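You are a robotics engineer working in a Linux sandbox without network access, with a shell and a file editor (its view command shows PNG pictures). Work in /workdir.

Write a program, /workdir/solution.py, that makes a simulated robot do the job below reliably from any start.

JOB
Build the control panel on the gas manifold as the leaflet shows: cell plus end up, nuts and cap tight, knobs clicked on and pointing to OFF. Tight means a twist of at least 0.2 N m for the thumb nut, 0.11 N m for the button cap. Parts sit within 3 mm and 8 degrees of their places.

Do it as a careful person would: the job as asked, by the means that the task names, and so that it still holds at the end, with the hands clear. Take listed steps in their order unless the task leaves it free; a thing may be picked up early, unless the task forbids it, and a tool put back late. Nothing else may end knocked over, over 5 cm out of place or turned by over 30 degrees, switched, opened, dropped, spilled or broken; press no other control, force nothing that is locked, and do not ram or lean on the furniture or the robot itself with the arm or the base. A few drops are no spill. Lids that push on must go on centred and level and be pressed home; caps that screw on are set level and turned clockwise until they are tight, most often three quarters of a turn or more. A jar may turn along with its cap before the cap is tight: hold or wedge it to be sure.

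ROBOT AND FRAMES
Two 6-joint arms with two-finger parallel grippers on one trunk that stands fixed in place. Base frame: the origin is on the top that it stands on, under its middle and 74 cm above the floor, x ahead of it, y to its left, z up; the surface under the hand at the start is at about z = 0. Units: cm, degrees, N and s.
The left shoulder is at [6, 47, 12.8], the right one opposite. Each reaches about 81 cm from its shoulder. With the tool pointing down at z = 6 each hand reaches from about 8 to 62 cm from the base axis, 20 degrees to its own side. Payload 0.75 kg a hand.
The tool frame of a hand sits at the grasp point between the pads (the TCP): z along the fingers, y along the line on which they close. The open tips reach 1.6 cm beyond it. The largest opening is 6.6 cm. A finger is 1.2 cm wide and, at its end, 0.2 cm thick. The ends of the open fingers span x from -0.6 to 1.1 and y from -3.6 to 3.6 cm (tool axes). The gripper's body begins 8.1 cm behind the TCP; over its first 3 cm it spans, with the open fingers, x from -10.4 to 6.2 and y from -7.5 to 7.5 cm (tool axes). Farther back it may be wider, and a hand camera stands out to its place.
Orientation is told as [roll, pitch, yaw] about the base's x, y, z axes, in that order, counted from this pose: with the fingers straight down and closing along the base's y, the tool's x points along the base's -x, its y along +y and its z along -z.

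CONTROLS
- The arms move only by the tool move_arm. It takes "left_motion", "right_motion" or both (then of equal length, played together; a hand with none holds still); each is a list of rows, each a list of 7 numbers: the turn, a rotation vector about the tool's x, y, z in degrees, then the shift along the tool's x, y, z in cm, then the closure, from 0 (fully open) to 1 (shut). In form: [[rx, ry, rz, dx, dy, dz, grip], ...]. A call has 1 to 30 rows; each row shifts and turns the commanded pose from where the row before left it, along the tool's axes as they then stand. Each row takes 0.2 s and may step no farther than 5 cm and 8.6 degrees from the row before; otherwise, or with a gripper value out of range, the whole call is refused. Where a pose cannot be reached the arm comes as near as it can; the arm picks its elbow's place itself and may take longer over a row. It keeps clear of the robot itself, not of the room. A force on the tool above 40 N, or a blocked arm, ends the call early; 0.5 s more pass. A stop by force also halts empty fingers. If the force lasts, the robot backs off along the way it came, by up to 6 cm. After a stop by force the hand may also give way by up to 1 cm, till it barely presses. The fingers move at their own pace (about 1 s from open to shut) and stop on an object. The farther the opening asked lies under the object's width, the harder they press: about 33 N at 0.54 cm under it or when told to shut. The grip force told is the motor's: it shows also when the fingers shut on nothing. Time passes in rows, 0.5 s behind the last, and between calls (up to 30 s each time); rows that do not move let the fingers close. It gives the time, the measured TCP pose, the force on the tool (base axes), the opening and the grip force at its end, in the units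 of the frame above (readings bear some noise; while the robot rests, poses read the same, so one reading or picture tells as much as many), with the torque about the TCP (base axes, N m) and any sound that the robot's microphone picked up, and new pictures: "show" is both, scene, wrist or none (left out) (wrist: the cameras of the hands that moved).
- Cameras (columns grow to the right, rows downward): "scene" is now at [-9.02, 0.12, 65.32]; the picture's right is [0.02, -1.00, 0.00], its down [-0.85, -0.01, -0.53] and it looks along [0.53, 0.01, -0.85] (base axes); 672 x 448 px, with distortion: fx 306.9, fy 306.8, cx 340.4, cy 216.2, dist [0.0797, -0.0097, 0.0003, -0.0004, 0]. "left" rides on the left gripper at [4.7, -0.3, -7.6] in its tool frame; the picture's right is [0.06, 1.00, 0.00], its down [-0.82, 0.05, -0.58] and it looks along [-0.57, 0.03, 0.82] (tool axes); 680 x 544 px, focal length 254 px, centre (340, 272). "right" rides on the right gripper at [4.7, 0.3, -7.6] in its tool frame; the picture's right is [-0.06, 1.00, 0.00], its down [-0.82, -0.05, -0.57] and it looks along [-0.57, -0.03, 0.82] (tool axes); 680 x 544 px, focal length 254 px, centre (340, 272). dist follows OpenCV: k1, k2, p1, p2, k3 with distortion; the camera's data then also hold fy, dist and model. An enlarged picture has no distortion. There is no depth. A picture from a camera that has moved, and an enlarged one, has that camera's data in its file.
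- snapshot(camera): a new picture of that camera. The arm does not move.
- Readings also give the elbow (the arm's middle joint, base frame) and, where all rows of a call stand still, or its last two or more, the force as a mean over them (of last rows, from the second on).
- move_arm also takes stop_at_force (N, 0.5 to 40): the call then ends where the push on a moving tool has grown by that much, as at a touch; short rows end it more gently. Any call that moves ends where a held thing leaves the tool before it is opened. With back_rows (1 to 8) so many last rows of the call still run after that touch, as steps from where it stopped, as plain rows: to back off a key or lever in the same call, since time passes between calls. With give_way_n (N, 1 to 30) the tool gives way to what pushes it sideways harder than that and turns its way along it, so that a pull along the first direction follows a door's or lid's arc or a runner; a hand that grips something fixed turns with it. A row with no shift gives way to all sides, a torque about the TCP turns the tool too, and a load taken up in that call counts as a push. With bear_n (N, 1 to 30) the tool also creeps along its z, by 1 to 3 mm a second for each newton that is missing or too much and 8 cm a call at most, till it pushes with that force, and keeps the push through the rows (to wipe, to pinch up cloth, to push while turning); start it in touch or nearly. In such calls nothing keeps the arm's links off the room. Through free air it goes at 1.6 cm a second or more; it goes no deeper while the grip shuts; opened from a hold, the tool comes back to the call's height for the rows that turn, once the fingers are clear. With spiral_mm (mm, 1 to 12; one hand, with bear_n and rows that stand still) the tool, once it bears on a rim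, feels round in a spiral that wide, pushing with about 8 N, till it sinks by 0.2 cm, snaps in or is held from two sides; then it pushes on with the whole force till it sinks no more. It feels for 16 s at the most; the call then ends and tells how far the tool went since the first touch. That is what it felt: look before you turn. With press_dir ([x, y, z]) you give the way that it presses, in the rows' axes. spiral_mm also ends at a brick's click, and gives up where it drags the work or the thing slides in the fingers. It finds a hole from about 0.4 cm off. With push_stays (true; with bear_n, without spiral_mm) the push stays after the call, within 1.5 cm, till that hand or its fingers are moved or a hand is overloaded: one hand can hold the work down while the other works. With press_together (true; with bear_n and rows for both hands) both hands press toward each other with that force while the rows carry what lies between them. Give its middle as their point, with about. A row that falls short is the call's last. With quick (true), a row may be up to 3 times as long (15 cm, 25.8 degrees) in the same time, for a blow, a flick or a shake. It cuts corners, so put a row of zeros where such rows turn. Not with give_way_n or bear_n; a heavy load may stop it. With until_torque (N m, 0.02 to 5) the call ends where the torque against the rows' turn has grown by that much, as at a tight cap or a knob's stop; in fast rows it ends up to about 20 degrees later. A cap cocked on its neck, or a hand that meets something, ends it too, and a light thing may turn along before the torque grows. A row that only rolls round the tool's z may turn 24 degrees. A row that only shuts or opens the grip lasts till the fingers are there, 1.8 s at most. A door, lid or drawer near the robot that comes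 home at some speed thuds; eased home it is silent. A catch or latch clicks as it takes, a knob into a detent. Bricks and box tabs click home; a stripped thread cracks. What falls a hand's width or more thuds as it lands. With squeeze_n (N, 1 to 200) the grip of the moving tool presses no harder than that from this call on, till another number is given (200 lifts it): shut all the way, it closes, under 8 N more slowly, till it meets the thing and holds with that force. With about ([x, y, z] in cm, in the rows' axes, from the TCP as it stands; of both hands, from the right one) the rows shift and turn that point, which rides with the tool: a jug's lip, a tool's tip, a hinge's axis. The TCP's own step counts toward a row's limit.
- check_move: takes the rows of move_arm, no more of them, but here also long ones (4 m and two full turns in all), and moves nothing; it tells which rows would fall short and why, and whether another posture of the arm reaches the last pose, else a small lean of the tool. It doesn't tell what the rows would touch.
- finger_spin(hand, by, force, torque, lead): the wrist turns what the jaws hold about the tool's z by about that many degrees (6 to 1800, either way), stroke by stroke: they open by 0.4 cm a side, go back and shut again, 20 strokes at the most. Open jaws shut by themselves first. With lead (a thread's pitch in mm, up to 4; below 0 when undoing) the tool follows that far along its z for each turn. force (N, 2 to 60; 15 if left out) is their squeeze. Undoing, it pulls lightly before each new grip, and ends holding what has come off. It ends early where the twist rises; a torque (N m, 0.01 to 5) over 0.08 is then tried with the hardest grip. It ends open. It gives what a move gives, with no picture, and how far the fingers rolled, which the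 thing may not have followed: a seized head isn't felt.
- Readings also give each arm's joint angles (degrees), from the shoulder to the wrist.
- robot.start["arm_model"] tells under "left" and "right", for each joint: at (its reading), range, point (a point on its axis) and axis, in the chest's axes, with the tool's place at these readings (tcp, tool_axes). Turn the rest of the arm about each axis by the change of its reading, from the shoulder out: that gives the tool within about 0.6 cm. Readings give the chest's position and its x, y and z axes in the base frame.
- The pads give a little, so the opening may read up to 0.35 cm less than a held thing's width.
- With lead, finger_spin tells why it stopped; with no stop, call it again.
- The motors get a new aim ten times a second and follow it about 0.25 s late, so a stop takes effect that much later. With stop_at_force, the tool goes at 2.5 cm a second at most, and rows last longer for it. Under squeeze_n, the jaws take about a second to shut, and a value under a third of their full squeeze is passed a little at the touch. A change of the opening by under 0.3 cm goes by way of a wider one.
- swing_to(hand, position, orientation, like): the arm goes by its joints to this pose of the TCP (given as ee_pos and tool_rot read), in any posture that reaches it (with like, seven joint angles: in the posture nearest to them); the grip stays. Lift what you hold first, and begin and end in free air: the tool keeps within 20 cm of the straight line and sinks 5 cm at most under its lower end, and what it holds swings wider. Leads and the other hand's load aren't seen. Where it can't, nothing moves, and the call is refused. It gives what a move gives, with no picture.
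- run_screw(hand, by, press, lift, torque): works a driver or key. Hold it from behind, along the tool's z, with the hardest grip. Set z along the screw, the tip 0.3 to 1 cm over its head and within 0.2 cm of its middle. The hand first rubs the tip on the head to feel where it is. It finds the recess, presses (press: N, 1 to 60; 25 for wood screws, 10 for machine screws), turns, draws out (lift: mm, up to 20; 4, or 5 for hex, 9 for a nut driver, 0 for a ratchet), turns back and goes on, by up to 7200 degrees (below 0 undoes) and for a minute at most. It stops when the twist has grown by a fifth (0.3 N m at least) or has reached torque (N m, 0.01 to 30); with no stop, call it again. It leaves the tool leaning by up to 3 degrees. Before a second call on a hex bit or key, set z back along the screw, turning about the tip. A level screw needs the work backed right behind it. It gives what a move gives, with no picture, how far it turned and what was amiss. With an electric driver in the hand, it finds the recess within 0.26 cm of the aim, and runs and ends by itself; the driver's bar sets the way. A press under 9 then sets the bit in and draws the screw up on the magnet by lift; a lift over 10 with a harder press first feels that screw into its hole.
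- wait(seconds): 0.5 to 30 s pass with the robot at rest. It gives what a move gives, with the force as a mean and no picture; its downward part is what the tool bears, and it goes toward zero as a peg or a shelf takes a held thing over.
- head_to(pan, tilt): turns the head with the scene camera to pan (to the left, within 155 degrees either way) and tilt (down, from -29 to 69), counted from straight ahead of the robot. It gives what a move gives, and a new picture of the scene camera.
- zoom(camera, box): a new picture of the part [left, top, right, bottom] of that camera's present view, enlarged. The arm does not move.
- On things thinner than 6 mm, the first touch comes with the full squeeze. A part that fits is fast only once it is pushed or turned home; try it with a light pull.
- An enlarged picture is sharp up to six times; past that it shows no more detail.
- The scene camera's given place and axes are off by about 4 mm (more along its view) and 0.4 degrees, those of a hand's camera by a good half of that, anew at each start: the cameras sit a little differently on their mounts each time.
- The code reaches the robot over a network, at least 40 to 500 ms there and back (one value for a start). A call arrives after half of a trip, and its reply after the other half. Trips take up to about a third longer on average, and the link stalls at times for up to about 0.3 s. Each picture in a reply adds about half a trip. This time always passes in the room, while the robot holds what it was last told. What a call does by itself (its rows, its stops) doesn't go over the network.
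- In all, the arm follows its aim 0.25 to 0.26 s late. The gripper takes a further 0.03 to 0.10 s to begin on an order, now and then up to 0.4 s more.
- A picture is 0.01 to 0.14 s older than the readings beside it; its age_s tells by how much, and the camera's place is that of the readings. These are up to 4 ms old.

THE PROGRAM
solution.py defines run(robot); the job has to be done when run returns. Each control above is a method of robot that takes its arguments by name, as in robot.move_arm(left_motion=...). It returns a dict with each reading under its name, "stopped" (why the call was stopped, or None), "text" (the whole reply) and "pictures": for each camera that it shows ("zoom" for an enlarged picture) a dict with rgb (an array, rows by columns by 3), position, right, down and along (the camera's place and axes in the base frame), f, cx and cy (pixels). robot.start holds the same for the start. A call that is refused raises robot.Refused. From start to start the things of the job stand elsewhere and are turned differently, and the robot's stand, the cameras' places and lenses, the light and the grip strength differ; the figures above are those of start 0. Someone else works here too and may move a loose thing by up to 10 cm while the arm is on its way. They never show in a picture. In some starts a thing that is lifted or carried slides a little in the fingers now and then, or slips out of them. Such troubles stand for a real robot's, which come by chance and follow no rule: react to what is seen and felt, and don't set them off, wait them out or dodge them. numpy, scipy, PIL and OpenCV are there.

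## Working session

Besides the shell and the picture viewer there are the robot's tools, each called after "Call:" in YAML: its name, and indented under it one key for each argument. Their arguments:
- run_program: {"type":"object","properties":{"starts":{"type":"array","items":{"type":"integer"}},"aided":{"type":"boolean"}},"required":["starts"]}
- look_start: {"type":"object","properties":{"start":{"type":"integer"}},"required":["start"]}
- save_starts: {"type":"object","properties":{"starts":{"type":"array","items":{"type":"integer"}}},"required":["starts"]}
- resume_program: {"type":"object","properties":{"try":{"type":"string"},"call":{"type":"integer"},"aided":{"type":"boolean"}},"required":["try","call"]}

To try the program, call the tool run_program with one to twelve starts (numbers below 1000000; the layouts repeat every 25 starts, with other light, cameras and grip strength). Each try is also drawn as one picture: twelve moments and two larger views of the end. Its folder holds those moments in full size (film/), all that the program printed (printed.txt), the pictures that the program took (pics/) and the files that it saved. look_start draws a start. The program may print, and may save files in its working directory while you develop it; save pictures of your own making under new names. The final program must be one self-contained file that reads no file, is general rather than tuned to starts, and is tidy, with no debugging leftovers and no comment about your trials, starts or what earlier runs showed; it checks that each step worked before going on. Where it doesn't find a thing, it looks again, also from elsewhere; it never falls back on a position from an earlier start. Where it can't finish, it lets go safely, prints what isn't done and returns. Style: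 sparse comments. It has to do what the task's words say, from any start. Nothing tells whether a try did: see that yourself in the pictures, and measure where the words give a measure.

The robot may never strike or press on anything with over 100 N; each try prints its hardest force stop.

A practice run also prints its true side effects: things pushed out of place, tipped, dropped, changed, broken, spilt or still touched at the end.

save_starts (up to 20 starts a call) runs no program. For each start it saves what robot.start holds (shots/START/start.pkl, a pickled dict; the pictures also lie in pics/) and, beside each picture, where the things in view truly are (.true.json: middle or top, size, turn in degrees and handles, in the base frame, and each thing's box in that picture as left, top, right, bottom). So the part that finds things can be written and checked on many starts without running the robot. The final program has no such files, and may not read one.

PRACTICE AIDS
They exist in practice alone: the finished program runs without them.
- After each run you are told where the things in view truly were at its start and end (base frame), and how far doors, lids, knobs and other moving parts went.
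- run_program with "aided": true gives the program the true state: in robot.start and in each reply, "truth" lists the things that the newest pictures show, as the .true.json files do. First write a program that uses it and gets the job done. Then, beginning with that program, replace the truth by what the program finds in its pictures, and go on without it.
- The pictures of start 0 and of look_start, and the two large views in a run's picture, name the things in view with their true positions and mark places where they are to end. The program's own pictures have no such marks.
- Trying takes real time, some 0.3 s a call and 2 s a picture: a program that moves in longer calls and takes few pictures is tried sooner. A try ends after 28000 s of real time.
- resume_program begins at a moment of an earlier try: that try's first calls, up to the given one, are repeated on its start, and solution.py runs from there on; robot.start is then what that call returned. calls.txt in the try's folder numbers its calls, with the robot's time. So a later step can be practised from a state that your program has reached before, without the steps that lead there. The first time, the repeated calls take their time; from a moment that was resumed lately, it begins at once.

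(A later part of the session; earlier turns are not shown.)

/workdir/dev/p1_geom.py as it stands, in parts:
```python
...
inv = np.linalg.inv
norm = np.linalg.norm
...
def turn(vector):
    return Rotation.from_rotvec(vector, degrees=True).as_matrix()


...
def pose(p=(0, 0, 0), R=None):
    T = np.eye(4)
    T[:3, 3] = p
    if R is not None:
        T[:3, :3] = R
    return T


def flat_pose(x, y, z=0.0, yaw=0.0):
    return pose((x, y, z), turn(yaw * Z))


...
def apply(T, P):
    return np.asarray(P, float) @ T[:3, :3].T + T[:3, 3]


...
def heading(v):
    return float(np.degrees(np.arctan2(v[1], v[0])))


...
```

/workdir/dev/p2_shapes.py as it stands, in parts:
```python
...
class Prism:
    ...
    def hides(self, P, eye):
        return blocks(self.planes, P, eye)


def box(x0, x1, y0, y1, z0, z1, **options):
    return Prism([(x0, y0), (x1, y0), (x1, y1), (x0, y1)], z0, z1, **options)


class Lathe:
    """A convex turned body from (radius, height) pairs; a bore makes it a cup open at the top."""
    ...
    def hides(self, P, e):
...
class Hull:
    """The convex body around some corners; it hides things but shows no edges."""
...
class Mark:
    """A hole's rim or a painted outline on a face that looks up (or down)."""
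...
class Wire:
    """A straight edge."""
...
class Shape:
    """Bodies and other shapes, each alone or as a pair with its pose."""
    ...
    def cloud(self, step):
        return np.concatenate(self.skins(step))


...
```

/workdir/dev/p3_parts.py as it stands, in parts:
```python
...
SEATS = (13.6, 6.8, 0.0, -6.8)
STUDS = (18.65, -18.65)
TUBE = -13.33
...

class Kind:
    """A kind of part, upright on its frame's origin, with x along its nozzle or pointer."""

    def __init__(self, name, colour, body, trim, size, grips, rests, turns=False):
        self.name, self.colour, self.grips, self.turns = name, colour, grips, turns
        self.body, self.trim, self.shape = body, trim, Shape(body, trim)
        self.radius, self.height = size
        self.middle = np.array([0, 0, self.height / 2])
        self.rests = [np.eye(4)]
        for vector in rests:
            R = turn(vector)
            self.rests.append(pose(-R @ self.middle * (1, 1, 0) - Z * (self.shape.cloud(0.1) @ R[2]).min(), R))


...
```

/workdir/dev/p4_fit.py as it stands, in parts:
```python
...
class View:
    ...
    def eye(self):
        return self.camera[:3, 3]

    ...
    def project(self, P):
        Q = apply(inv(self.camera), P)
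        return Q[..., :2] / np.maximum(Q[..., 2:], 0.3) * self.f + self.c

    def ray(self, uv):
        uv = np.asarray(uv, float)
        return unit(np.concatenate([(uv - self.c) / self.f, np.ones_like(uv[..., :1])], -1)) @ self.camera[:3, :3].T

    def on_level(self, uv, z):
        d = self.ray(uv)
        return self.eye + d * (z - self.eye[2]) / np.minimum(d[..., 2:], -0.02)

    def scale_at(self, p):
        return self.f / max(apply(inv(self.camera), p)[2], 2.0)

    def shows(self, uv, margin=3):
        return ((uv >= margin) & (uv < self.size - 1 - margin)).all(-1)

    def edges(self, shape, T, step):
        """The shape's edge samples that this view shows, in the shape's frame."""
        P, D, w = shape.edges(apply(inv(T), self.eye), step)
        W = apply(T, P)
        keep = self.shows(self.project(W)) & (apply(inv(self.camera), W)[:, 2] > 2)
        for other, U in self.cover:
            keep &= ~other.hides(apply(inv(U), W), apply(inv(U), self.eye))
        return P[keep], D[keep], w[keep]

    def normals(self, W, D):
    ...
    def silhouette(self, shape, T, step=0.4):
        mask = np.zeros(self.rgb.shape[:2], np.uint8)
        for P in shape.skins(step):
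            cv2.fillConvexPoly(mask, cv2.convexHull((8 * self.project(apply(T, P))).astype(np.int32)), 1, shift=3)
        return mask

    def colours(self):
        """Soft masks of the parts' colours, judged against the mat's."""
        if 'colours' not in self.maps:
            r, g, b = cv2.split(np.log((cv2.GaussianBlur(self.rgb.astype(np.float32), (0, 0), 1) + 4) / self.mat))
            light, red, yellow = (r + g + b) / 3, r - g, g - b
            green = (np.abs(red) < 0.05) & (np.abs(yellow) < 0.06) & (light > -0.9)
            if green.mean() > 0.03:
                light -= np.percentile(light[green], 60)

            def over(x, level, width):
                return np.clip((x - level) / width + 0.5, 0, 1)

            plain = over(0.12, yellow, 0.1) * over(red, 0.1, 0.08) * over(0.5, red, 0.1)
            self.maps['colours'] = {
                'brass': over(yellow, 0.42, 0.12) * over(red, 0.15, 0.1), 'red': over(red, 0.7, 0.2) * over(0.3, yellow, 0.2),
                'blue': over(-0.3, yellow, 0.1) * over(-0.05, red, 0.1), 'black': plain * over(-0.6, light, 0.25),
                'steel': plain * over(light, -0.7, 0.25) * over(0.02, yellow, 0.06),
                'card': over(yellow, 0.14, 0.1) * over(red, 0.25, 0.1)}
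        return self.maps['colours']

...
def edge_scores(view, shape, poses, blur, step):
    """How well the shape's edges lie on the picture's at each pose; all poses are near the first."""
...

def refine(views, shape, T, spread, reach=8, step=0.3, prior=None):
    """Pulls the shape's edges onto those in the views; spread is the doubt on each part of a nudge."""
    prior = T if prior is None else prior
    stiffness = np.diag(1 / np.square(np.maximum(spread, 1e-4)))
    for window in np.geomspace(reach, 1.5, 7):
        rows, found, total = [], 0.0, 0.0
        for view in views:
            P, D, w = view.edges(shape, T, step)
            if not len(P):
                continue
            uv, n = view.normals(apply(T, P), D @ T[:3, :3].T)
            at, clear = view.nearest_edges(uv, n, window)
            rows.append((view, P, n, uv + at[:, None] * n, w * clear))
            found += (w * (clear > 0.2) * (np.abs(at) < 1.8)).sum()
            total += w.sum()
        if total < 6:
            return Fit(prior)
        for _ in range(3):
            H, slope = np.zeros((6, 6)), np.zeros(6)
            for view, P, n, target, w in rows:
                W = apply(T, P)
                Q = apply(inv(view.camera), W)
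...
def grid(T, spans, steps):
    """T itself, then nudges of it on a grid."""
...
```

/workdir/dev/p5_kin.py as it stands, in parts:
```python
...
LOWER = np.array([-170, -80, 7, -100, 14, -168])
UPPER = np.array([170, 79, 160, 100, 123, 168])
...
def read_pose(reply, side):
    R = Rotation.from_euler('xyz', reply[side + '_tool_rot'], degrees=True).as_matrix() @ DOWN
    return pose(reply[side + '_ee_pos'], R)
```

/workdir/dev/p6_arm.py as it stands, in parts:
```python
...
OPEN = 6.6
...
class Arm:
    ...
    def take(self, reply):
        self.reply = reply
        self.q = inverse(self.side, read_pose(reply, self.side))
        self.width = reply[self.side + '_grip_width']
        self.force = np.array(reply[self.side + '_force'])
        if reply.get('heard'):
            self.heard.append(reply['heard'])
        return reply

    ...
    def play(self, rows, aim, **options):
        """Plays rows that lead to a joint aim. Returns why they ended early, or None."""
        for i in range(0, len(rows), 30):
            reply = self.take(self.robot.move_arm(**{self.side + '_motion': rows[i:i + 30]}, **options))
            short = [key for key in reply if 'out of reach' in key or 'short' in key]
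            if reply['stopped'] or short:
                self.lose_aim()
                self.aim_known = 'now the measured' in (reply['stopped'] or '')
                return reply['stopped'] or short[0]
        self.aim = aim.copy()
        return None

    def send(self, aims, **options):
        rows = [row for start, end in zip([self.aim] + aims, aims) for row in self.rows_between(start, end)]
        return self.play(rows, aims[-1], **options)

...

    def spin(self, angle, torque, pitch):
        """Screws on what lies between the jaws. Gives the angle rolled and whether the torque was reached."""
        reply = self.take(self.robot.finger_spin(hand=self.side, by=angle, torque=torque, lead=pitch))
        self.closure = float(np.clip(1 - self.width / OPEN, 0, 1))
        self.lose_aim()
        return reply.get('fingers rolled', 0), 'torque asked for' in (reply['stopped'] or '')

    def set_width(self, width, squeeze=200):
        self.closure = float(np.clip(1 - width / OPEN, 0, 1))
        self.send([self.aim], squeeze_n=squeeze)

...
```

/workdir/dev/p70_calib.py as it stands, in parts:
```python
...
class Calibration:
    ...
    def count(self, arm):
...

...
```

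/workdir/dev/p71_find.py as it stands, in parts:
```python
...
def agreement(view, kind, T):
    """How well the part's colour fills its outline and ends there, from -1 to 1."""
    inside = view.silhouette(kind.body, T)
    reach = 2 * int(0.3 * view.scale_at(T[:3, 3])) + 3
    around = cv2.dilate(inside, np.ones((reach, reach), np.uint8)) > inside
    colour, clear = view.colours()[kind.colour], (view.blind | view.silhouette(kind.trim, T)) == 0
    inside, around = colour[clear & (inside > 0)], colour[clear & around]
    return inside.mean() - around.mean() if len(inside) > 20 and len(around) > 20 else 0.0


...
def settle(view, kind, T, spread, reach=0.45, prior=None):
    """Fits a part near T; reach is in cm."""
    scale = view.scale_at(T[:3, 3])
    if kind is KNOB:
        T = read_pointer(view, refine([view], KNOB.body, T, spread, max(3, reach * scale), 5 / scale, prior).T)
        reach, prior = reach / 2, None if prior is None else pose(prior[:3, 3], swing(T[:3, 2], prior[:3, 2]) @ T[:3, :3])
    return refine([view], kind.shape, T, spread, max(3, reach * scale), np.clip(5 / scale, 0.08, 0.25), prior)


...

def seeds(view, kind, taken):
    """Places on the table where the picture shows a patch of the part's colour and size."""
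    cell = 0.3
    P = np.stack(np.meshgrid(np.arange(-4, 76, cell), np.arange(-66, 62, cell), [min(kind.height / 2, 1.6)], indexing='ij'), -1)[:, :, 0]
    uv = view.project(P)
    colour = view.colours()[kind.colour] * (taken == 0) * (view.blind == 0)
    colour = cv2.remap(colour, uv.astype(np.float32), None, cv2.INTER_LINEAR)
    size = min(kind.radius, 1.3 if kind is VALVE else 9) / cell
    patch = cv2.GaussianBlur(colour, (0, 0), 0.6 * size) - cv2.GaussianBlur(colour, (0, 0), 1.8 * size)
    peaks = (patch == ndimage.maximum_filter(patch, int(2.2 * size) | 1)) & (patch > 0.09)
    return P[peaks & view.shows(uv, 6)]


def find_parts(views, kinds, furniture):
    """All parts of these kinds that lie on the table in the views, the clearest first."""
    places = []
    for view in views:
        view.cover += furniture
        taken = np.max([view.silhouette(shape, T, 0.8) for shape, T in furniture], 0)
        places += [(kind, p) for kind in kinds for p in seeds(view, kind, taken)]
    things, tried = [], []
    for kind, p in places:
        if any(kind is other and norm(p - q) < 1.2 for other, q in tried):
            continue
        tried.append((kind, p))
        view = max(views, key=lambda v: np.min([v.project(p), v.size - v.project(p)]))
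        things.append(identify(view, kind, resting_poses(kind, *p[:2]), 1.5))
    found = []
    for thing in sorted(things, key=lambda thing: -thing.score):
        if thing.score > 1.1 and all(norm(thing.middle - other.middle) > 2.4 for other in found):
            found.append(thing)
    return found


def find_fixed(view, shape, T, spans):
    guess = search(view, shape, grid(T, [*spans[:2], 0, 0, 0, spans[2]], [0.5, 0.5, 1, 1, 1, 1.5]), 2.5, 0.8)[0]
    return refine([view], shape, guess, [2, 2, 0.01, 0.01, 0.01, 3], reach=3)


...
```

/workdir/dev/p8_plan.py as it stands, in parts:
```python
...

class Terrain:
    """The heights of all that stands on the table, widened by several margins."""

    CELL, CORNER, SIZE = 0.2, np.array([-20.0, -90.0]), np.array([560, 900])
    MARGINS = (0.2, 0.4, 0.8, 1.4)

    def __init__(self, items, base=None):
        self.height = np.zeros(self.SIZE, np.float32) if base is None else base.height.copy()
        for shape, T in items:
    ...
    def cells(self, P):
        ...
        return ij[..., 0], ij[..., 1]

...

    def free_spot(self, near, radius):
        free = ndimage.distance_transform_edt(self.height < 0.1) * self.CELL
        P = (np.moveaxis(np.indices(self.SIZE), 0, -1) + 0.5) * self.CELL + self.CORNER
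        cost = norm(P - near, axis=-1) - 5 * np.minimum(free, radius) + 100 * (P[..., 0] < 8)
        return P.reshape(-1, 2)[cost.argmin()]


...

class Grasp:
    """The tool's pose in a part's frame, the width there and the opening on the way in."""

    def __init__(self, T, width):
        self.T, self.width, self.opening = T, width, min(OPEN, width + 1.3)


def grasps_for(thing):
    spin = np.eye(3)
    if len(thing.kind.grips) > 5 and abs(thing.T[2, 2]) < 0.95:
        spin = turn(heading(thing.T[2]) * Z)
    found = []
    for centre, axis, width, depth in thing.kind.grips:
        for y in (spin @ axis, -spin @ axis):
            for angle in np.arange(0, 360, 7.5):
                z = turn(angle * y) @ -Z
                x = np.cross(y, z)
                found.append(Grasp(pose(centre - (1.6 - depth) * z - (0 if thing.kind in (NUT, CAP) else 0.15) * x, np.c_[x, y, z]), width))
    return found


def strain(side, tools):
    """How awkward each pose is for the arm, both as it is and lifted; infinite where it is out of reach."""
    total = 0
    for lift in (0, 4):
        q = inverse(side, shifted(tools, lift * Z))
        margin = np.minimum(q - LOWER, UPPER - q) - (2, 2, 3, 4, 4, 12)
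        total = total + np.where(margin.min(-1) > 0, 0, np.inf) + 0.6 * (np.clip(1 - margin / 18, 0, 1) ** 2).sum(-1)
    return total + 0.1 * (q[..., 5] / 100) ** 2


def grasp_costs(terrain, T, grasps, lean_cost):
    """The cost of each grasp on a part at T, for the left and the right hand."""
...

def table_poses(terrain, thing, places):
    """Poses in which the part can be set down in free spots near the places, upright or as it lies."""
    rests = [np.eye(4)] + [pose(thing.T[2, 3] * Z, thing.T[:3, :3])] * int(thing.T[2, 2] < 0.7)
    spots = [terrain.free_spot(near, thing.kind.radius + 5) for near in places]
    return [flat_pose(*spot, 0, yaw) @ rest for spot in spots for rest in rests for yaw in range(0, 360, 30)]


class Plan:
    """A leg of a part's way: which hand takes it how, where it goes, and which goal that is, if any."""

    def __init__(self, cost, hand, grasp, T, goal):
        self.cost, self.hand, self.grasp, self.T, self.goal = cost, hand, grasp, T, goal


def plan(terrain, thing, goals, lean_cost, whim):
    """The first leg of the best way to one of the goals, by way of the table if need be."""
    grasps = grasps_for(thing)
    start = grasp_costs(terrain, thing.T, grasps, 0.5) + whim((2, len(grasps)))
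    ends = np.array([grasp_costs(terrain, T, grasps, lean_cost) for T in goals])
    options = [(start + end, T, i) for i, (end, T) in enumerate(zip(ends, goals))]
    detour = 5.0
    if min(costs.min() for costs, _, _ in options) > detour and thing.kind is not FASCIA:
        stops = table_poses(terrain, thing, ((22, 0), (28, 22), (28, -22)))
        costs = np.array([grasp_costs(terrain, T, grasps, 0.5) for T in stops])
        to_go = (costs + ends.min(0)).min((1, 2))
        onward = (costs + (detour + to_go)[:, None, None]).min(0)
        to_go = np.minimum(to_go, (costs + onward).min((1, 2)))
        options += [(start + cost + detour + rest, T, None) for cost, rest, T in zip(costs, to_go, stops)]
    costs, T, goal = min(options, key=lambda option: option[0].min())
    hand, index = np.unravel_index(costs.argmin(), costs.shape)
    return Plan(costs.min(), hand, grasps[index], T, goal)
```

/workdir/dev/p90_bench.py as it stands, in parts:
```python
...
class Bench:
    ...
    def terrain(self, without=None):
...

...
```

View /tmp/a.png

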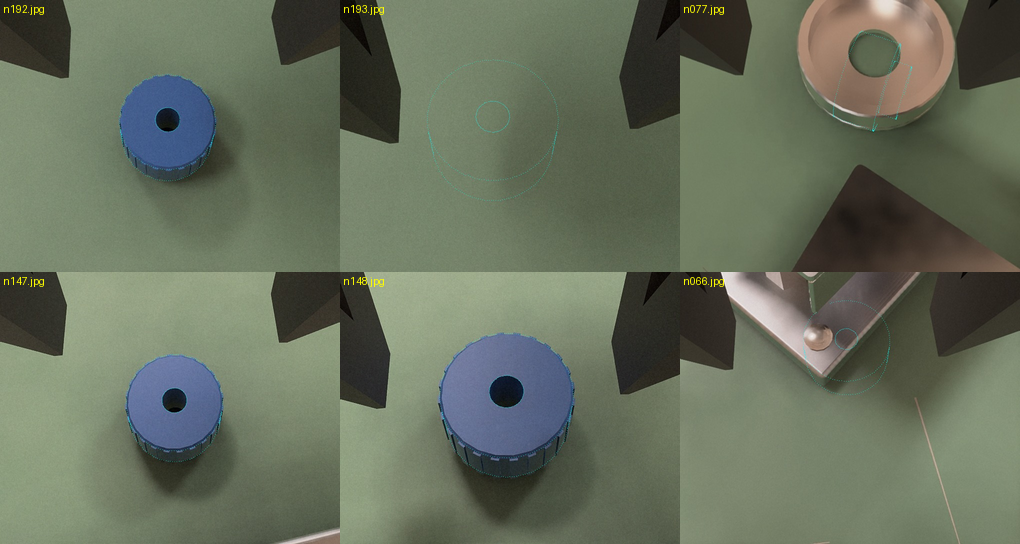

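```bash
cd /workdir/dev; mkdir -p bak1; cp p*.py dbg.py bak1/; python3 - <<'E'
def sub(f,*pairs):
    s=open(f).read()
    for a,b in pairs:
        assert s.count(a)==1,(f,a,s.count(a))
        s=s.replace(a,b)
    open(f,'w').write(s)
s=open('p3_parts.py').read()
a=s.index('class Kind:')
s=s[:a]+'''class Grip:
    """A way to hold a part: the point between the pads, their line (None: any across z), the width, the tips' depth.

    A makeshift grip serves only to move the part on the table.
    """

    def __init__(self, centre, axis, width, depth, makeshift=False):
        self.centre, self.axis, self.width, self.depth, self.makeshift = centre, axis, width, depth, makeshift


class Kind:
    """A kind of part, upright on its frame's origin, with x along its nozzle or pointer."""

    def __init__(self, name, colour, body, trim, size, grips, rests, turns=False, ribs=0.0):
        self.name, self.colour, self.grips, self.turns, self.ribs = name, colour, grips, turns, ribs
        self.body, self.trim, self.shape = body, trim, Shape(body, trim)
        self.radius, self.height = size
        self.middle = self.height / 2 * Z
        self.rests = [np.eye(4)] + [self.laid(turn(vector)) for vector in rests]

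    def laid(self, R):
        """The pose in which the part, turned by R, touches the table under its middle."""
        return pose(-R @ self.middle * (1, 1, 0) - Z * (self.shape.cloud(0.1) @ R[2]).min(), R)


VALVE_BRASS = Shape(box(-1.185, 1.185, -1.185, 1.185, 0.86, 3.03, bevel=0.15, foot=True),
                    Lathe([(0.32, 0), (0.445, 0.15), (0.445, 0.86)]), Lathe([(0.745, 3.03), (0.745, 3.67), (0.57, 3.85)]),
                    (Lathe([(0.49, 1.2), (0.49, 2.28), (0.27, 2.56)]), pose(1.9 * Z, turn(90 * Y))))
VALVE = Kind('valve', 'brass', VALVE_BRASS, Shape(Lathe([(0.39, 3.85), (0.39, 5.17)], foot=False, flat=-0.2)), (2.6, 5.2),
             [Grip(2.0 * Z, Y, 2.4, 0.45), Grip(0.7 * X + 1.9 * Z, X, 3.8, 0.6), Grip(2.6 * Z, Z, 5.2, 0.45, True),
              Grip(4.5 * Z, None, 0.7, 0.45, True), Grip(0.3 * Z, None, 0.9, 0.45, True)],
             [-90 * Y, 90 * X, -90 * X], turns=True)
CHANNEL = Shape(box(-3, 3, -20.4, 20.4, 1.65, 1.8),
                *[Hull(list(itertools.product((2.85 * s, 2.98 * s), (-20.38, 20.38), (0.02, 1.7)))) for s in (1, -1)],
                *[Wire((3 * s, -20.4, 0), (3 * s, 20.4, 0), 0.4) for s in (1, -1)])
FASCIA = Kind('fascia', 'steel', CHANNEL,
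              Shape(Mark((0, TUBE, 1.8), 1.16), *[Mark((0, y, 1.8), 0.82 if y in SEATS else 0.35) for y in SEATS + STUDS]),
              (20.6, 1.8), [Grip(y * Y + Z, X, 6.0, 0.4) for y in (0, -2, 2, -4, 4)], [], turns=True)
NUT = Kind('thumb nut', 'blue', Shape(Lathe([(1.27, 0.5), (1.27, 1.66)]), Lathe([(0.76, 0), (0.76, 0.5)])),
           Shape(Mark((0, 0, 1.66), 0.327), Mark((0, 0, 0), 0.327, facing=-1)), (1.3, 1.7),
           [Grip(1.1 * Z, None, 2.5, 0.7), Grip(1.1 * Z, None, 2.5, 0.0, True), Grip(0.83 * Z, Z, 1.66, 0.3, True)],
           [180 * Y, 90 * Y], ribs=0.05)
RING = Kind('dial ring', 'steel',
            Shape(Lathe([(2.4, 0), (2.4, 0.24)], bore=2.3, rim=False), Lathe([(2.354, 0.24), (2.354, 1.18)], bore=2.055, foot=False)),
            Shape(Mark((0, 0, 0.2), 0.835), Mark((0, 0, 0), 0.835, facing=-1)), (2.4, 1.2),
            [Grip(0.65 * Z, None, 4.8, 0.3), Grip(0.6 * Z, None, 4.8, 0.0, True)], [180 * Y, 90 * Y])
KNOB = Kind('knob', 'black',
            Shape(Lathe([(1.89, 0), (1.89, 0.51), (1.8, 0.72)], creases=0), Lathe([(1.8, 0.72), (1.717, 2.47), (1.59, 2.6)], foot=False, creases=0)),
            Shape(Mark((0, 0, 2.6), outline=[(0.28, -0.148), (1.6, -0.148), (1.6, 0.148), (0.28, 0.148)])), (1.9, 2.6),
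            [Grip(1.8 * Z, None, 3.5, 0.35), Grip(1.3 * Z, Z, 2.6, 0.3, True)], [180 * Y, 94 * Y], turns=True)
CELL = Kind('cell', 'brass', Shape(Lathe([(0.708, 0.28), (0.708, 3.74)], creases=1)),
            Shape(Lathe([(0.708, 3.74), (0.708, 4.62)], foot=False, creases=1), Lathe([(0.66, 4.62), (0.65, 4.83)], foot=False, creases=1),
                  Lathe([(0.257, 4.83), (0.257, 4.98)]), Hull(list(itertools.product((-0.45, 0.45), (-0.45, 0.45), (0, 0.3))))),
            (0.72, 5.0), [Grip(4.1 * Z, None, 1.42, 0.2), Grip(3.9 * Z, None, 1.42, 0.05), Grip(2.5 * Z, Z, 5.0, 0.3, True)], [90 * Y])
CAP = Kind('button cap', 'red', Shape(Lathe([(1.58, 0), (1.58, 1.9), (1.43, 2.04)])), Shape(Lathe([(0.79, 2.04), (0.79, 2.31)])), (1.6, 2.35),
           [Grip(1.1 * Z, None, 3.15, 0.45), Grip(1.15 * Z, Z, 2.3, 0.3, True)], [180 * Y, 90 * Y], ribs=0.05)


class Thing:
    """A part and its pose; it is `studied` if that was found from several sides."""

    def __init__(self, kind, T, score=0.0, studied=False):
        self.kind, self.T, self.score, self.studied = kind, T, score, studied

    @property
    def middle(self):
        return apply(self.T, self.kind.middle)

    @property
    def floor(self):
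        return apply(self.T, self.kind.shape.cloud(0.2))[:, 2].min()

    @property
    def upright(self):
        return self.T[2, 2] > 0.85


'''
open('p3_parts.py','w').write(s)

sub('p4_fit.py',
("'blue': over(-0.3, yellow, 0.1) * over(-0.05, red, 0.1), 'black'","'blue': over(-yellow - red / 2, 0.36, 0.15), 'black'"),
("""plain * over(light, -0.7, 0.25) * over(0.02, yellow, 0.06),
                'card': over(yellow, 0.14, 0.1) * over(red, 0.25, 0.1)}""","plain * over(light, -0.7, 0.25) * over(0.02, yellow, 0.06)}"),
("""        keep = self.shows(self.project(W)) & (apply(inv(self.camera), W)[:, 2] > 2)
        for other, U in self.cover:
            keep &= ~other.hides(apply(inv(U), W), apply(inv(U), self.eye))
        return P[keep], D[keep], w[keep]
""","""        keep = self.shows(self.project(W)) & (apply(inv(self.camera), W)[:, 2] > 2) & ~self.hidden(W)
        return P[keep], D[keep], w[keep]

    def hidden(self, P):
        return np.any([np.zeros(len(P), bool)] + [shape.hides(apply(inv(T), P), apply(inv(T), self.eye)) for shape, T in self.cover], 0)

    def sample(self, image, P):
        \"\"\"The image's values where the points appear, and zero outside it.\"\"\"
        uv = self.project(P)
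        u, v = np.moveaxis(np.clip(np.round(uv), 0, self.size - 1).astype(int), -1, 0)
        return image[v, u] * self.shows(uv)
"""),
("""    def colours(self):""","""    def known(self):
        \"\"\"Marks the pixels that show the robot or other known things.\"\"\"
        if 'known' not in self.maps:
            masks = [self.silhouette(shape, T, 0.6) for shape, T in self.cover if self.shows(self.project(apply(T, shape.cloud(0.6)))).any()]
            self.maps['known'] = cv2.dilate(np.max([self.blind, *masks], 0), np.ones((3, 3), np.uint8)) > 0
        return self.maps['known']

    def colours(self):"""),
("def refine(views, shape, T, spread, reach=8, step=0.3, prior=None):","def refine(views, shape, T, spread, reach=8, step=0.3, prior=None, finest=1.5):"),
("np.geomspace(reach, 1.5, 7)","np.geomspace(max(reach, finest), finest, 7)"),
("(np.abs(at) < 1.8)","(np.abs(at) < 1.2 * finest)"))

sub('p71_find.py',
("""    inside, around = colour[clear & (inside > 0)], colour[clear & around]
    return inside.mean() - around.mean() if len(inside) > 20 and len(around) > 20 else 0.0
""","""    v, u = (index[::7] for index in np.nonzero(clear & (inside > 0)))
    if len(u) < 4:
        return 0.0
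    front = norm(apply(T, kind.middle) - view.eye) - min(kind.radius, kind.height / 2)
    inside = colour[v, u][~view.hidden(view.eye + front * view.ray(np.c_[u, v]))]
    around = colour[clear & around & ~view.known()]
    return inside.sum() / max(len(inside), len(u) / 3) - around.sum() / (len(around) + 20)
"""),
("np.clip(5 / scale, 0.08, 0.25), prior)","np.clip(5 / scale, 0.08, 0.25), prior, max(1.5, kind.ribs * scale))"),
("def seeds(view, kind, taken):","def seeds(view, kind):"),
("view.colours()[kind.colour] * (taken == 0) * (view.blind == 0)","view.colours()[kind.colour] * ~view.known()"),
("""def find_parts(views, kinds, furniture):
    \"\"\"All parts of these kinds that lie on the table in the views, the clearest first.\"\"\"
    places = []
    for view in views:
        view.cover += furniture
        taken = np.max([view.silhouette(shape, T, 0.8) for shape, T in furniture], 0)
        places += [(kind, p) for kind in kinds for p in seeds(view, kind, taken)]
""","""def find_parts(views, kinds):
    \"\"\"All parts of these kinds that lie on the table in the views, the clearest first.\"\"\"
    places = [(kind, p) for view in views for kind in kinds for p in seeds(view, kind)]
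"""),
("def find_fixed(","""def patches(view, kind):
    \"\"\"The pixels at the middle of the largest unexplained patches of the part's colour and size.\"\"\"
    mask = ndimage.binary_opening((view.colours()[kind.colour] > 0.5) & ~view.known(), iterations=2)
    _, _, stats, centres = cv2.connectedComponentsWithStats(mask.astype(np.uint8))
    sizes = [area / (view.scale_at(view.on_level(uv, 2)) ** 2) for area, uv in zip(stats[:, 4], centres)]
    full = 3 * kind.radius * max(kind.radius, kind.height / 2)
    return [centres[i] for i in np.argsort(sizes)[::-1] if i and 0.1 * full < sizes[i] < 2 * full][:3]


def attitudes(spins):
    \"\"\"Rotations about 15 degrees apart, with so many spins about z for each direction of z.\"\"\"
    k = np.arange(180)
    angles = [(137.5 * i, np.degrees(np.arccos(1 - i / 89.5)), 360 * j / spins) for i in k for j in range(spins)]
    return Rotation.from_euler('ZYZ', angles, degrees=True).as_matrix()


def find_anyhow(views, kind, near):
    \"\"\"A part that lies in any way near a point, from views of several sides.\"\"\"
    scale = views[0].scale_at(near)
    blur = float(np.clip(round(0.3 * scale), 3, 12))
    body = kind.body.cloud(0.35)
    body, core = body - body.mean(0), body.mean(0)

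    def coloured(P, blur):
        masks = [cv2.GaussianBlur(view.colours()[kind.colour] * (view.blind == 0), (0, 0), blur) for view in views]
        return np.prod([view.sample(mask, P) + 0.05 for view, mask in zip(views, masks)], 0)

    def best_shift(T, spans):
        poses = grid(T, [*spans, 0, 0, 0], [0.3] * 6)
        scores = sum(edge_scores(view, kind.shape, poses, blur, 0.3) for view in views) * (poses[:, 2, 3] > -0.5)
        return scores.max(), poses[scores.argmax()]

    middle = flat_pose(*near[:2], 4.5)
    P = grid(middle, [4.5, 4.5, 4, 0, 0, 0], [0.25] * 6)[:, :3, 3]
    fresh = np.mean([view.sample(~view.known(), P) for view in views], 0)
    centres = [P[(coloured(P, 0.6 * min(kind.radius, 1.5) * scale) * (0.5 + fresh)).argmax()]]
    if kind is RING:
        centres.append(apply(best_shift(middle, [4.5] * 3)[1], core))
    turns, leads = attitudes(24 if kind is VALVE else 1), []
    for centre in centres:
        filled = coloured(centre + body @ turns.transpose(0, 2, 1), 0.2 * scale) @ (body ** 2).sum(1)
        leads += [best_shift(pose(centre - R @ core, R), [0.61] * 3) for R in turns[np.argsort(-filled)[:180]]]
    things = []
    for _, T in sorted(leads, key=lambda lead: -lead[0])[:16]:
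        fit = refine(views, kind.body if kind is KNOB else kind.shape, T, [1, 1, 1, 15, 15, 15], 0.45 * scale, 0.15, finest=0.08 * scale)
        score = fit.share + np.mean([agreement(view, kind, fit.T) for view in views])
        things.append(Thing(kind, fit.T, score * (fit.share > 0.55), studied=True))
    return max(things, key=lambda thing: thing.score * (thing.floor > -0.5))


def find_fixed("""))

sub('p6_arm.py',
("""                self.aim_known = 'now the measured' in (reply['stopped'] or '')
                return reply['stopped'] or short[0]
""","""                reason = reply['stopped'] or short[0]
                self.aim_known = 'now the measured' in reason
                self.load = None if 'left the tool' in reason else self.load
                return reason
"""),
("""    def send(self, aims, **options):
""","""    def send(self, aims, **options):
        aims = list(np.clip(aims, LOWER - 2, UPPER + 2))
"""),
("""        self.force = np.array(reply[self.side + '_force'])
""","""        self.force = np.array(reply[self.side + '_force'])
        self.twist = -read_pose(reply, self.side)[:3, 2] @ reply[self.side + '_torque']
"""))
s=open('p6_arm.py').read(); a=s.index("    def spin(self"); b=s.index("    def set_width"); open('p6_arm.py','w').write(s[:a]+s[b:])

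s=open('p8_plan.py').read(); a=s.index("class Grasp:"); b=s.index("def strain("); c=s.index("def table_poses(")
s=s[:a]+'''class Grasp:
    """The tool's pose in a part's frame, the width there and the opening on the way in."""

    def __init__(self, T, width, makeshift=False):
        self.T, self.width, self.makeshift = T, width, makeshift
        self.opening = min(OPEN, width + 1.3)


def grasps_for(thing, makeshifts):
    level = heading(thing.T[2]) if abs(thing.T[2, 2]) < 0.95 else 0
    offset = 0 if thing.kind in (NUT, CAP) else 0.15
    found = []
    for grip in thing.kind.grips:
        if grip.makeshift and not makeshifts:
            continue
        lines = turn(np.outer(level + np.arange(0, 360, 15), Z)) @ Y if grip.axis is None else (grip.axis, -grip.axis)
        for y in lines:
            for z in turn(np.outer(np.arange(0, 360, 7.5), y)) @ (X if grip.axis is Z else -Z):
                x = np.cross(y, z)
                T = pose(grip.centre - (1.6 - grip.depth) * z - offset * x, np.c_[x, y, z])
                found.append(Grasp(T, grip.width, grip.makeshift))
    return found


'''+s[b:c]+'''def table_poses(terrain, thing, places):
    """Poses for the part in free spots near the places: upright, as it lies, and on its side if it is upside down."""
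    kind, rests = thing.kind, [np.eye(4)]
    if not thing.upright:
        rests.append(kind.laid(thing.T[:3, :3]))
    if thing.T[2, 2] < -0.3:
        rests += [kind.rests[-1] @ flat_pose(0, 0, 0, spin) for spin in range(0, 360, 90)]
    spots = [terrain.free_spot(near, kind.radius + 5) for near in places]
    return [flat_pose(*spot, 0, yaw) @ rest for spot in spots for rest in rests for yaw in range(0, 360, 30)]


class Leg:
    """A leg of a part's way: which hand takes it how, and its stop on the table, or None if it goes to a goal."""

    def __init__(self, cost, hand, grasp, stop):
        self.cost, self.hand, self.grasp, self.stop = cost, hand, grasp, stop


def plan(terrain, thing, goals, lean_cost, whim, direct=True, makeshifts=False):
    """The first leg of the best way to one of the goals, by way of the table if need be; None if there is none."""
    grasps = grasps_for(thing, makeshifts)
    makeshift = np.array([grasp.makeshift for grasp in grasps])
    start = grasp_costs(terrain, thing.T, grasps, 0.5) + 2 * makeshift + whim((2, len(grasps)))
    options, detour = [], 5.0
    if np.isfinite(start).any():
        end = np.min([grasp_costs(terrain, T, grasps, lean_cost) for T in goals], 0) + np.where(makeshift, np.inf, 0)
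        options = [(start + end, None)] * direct
        if (not direct or (start + end).min() > detour) and thing.kind is not FASCIA:
            stops = table_poses(terrain, thing, STOPS)
            costs = np.array([grasp_costs(terrain, T, grasps, 0.5) for T in stops])
            to_go = (costs + end).min((1, 2))
            for _ in range(2):
                onward = (costs + 2 * makeshift + (detour + to_go)[:, None, None]).min(0)
                to_go = np.minimum(to_go, (costs + onward).min((1, 2)))
            options += [(start + cost + detour + rest, T) for cost, rest, T in zip(costs, to_go, stops)]
    costs, stop = min(options, key=lambda option: option[0].min(), default=(start, None))
    if not np.isfinite(costs.min()):
        return None if makeshifts else plan(terrain, thing, goals, lean_cost, whim, direct, True)
    hand, index = np.unravel_index(costs.argmin(), costs.shape)
    return Leg(costs.min(), hand, grasps[index], stop)


'''
s=s.replace("class Terrain:","STOPS = ((22, 0), (28, 22), (28, -22))\n\n\nclass Terrain:")
s=s.replace("""    def free_spot(""","""    def hit(self, eye, ray):
        \"\"\"Where a sight line comes close over something.\"\"\"
        P = eye + np.outer(np.arange(8, 150, 0.3), ray)
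        return P[np.argmax(P[:, 2] < self.maps[1][self.cells(P)] + 1)]

    def free_spot(""")
open('p8_plan.py','w').write(s)
E
```

```text
(no output)
```

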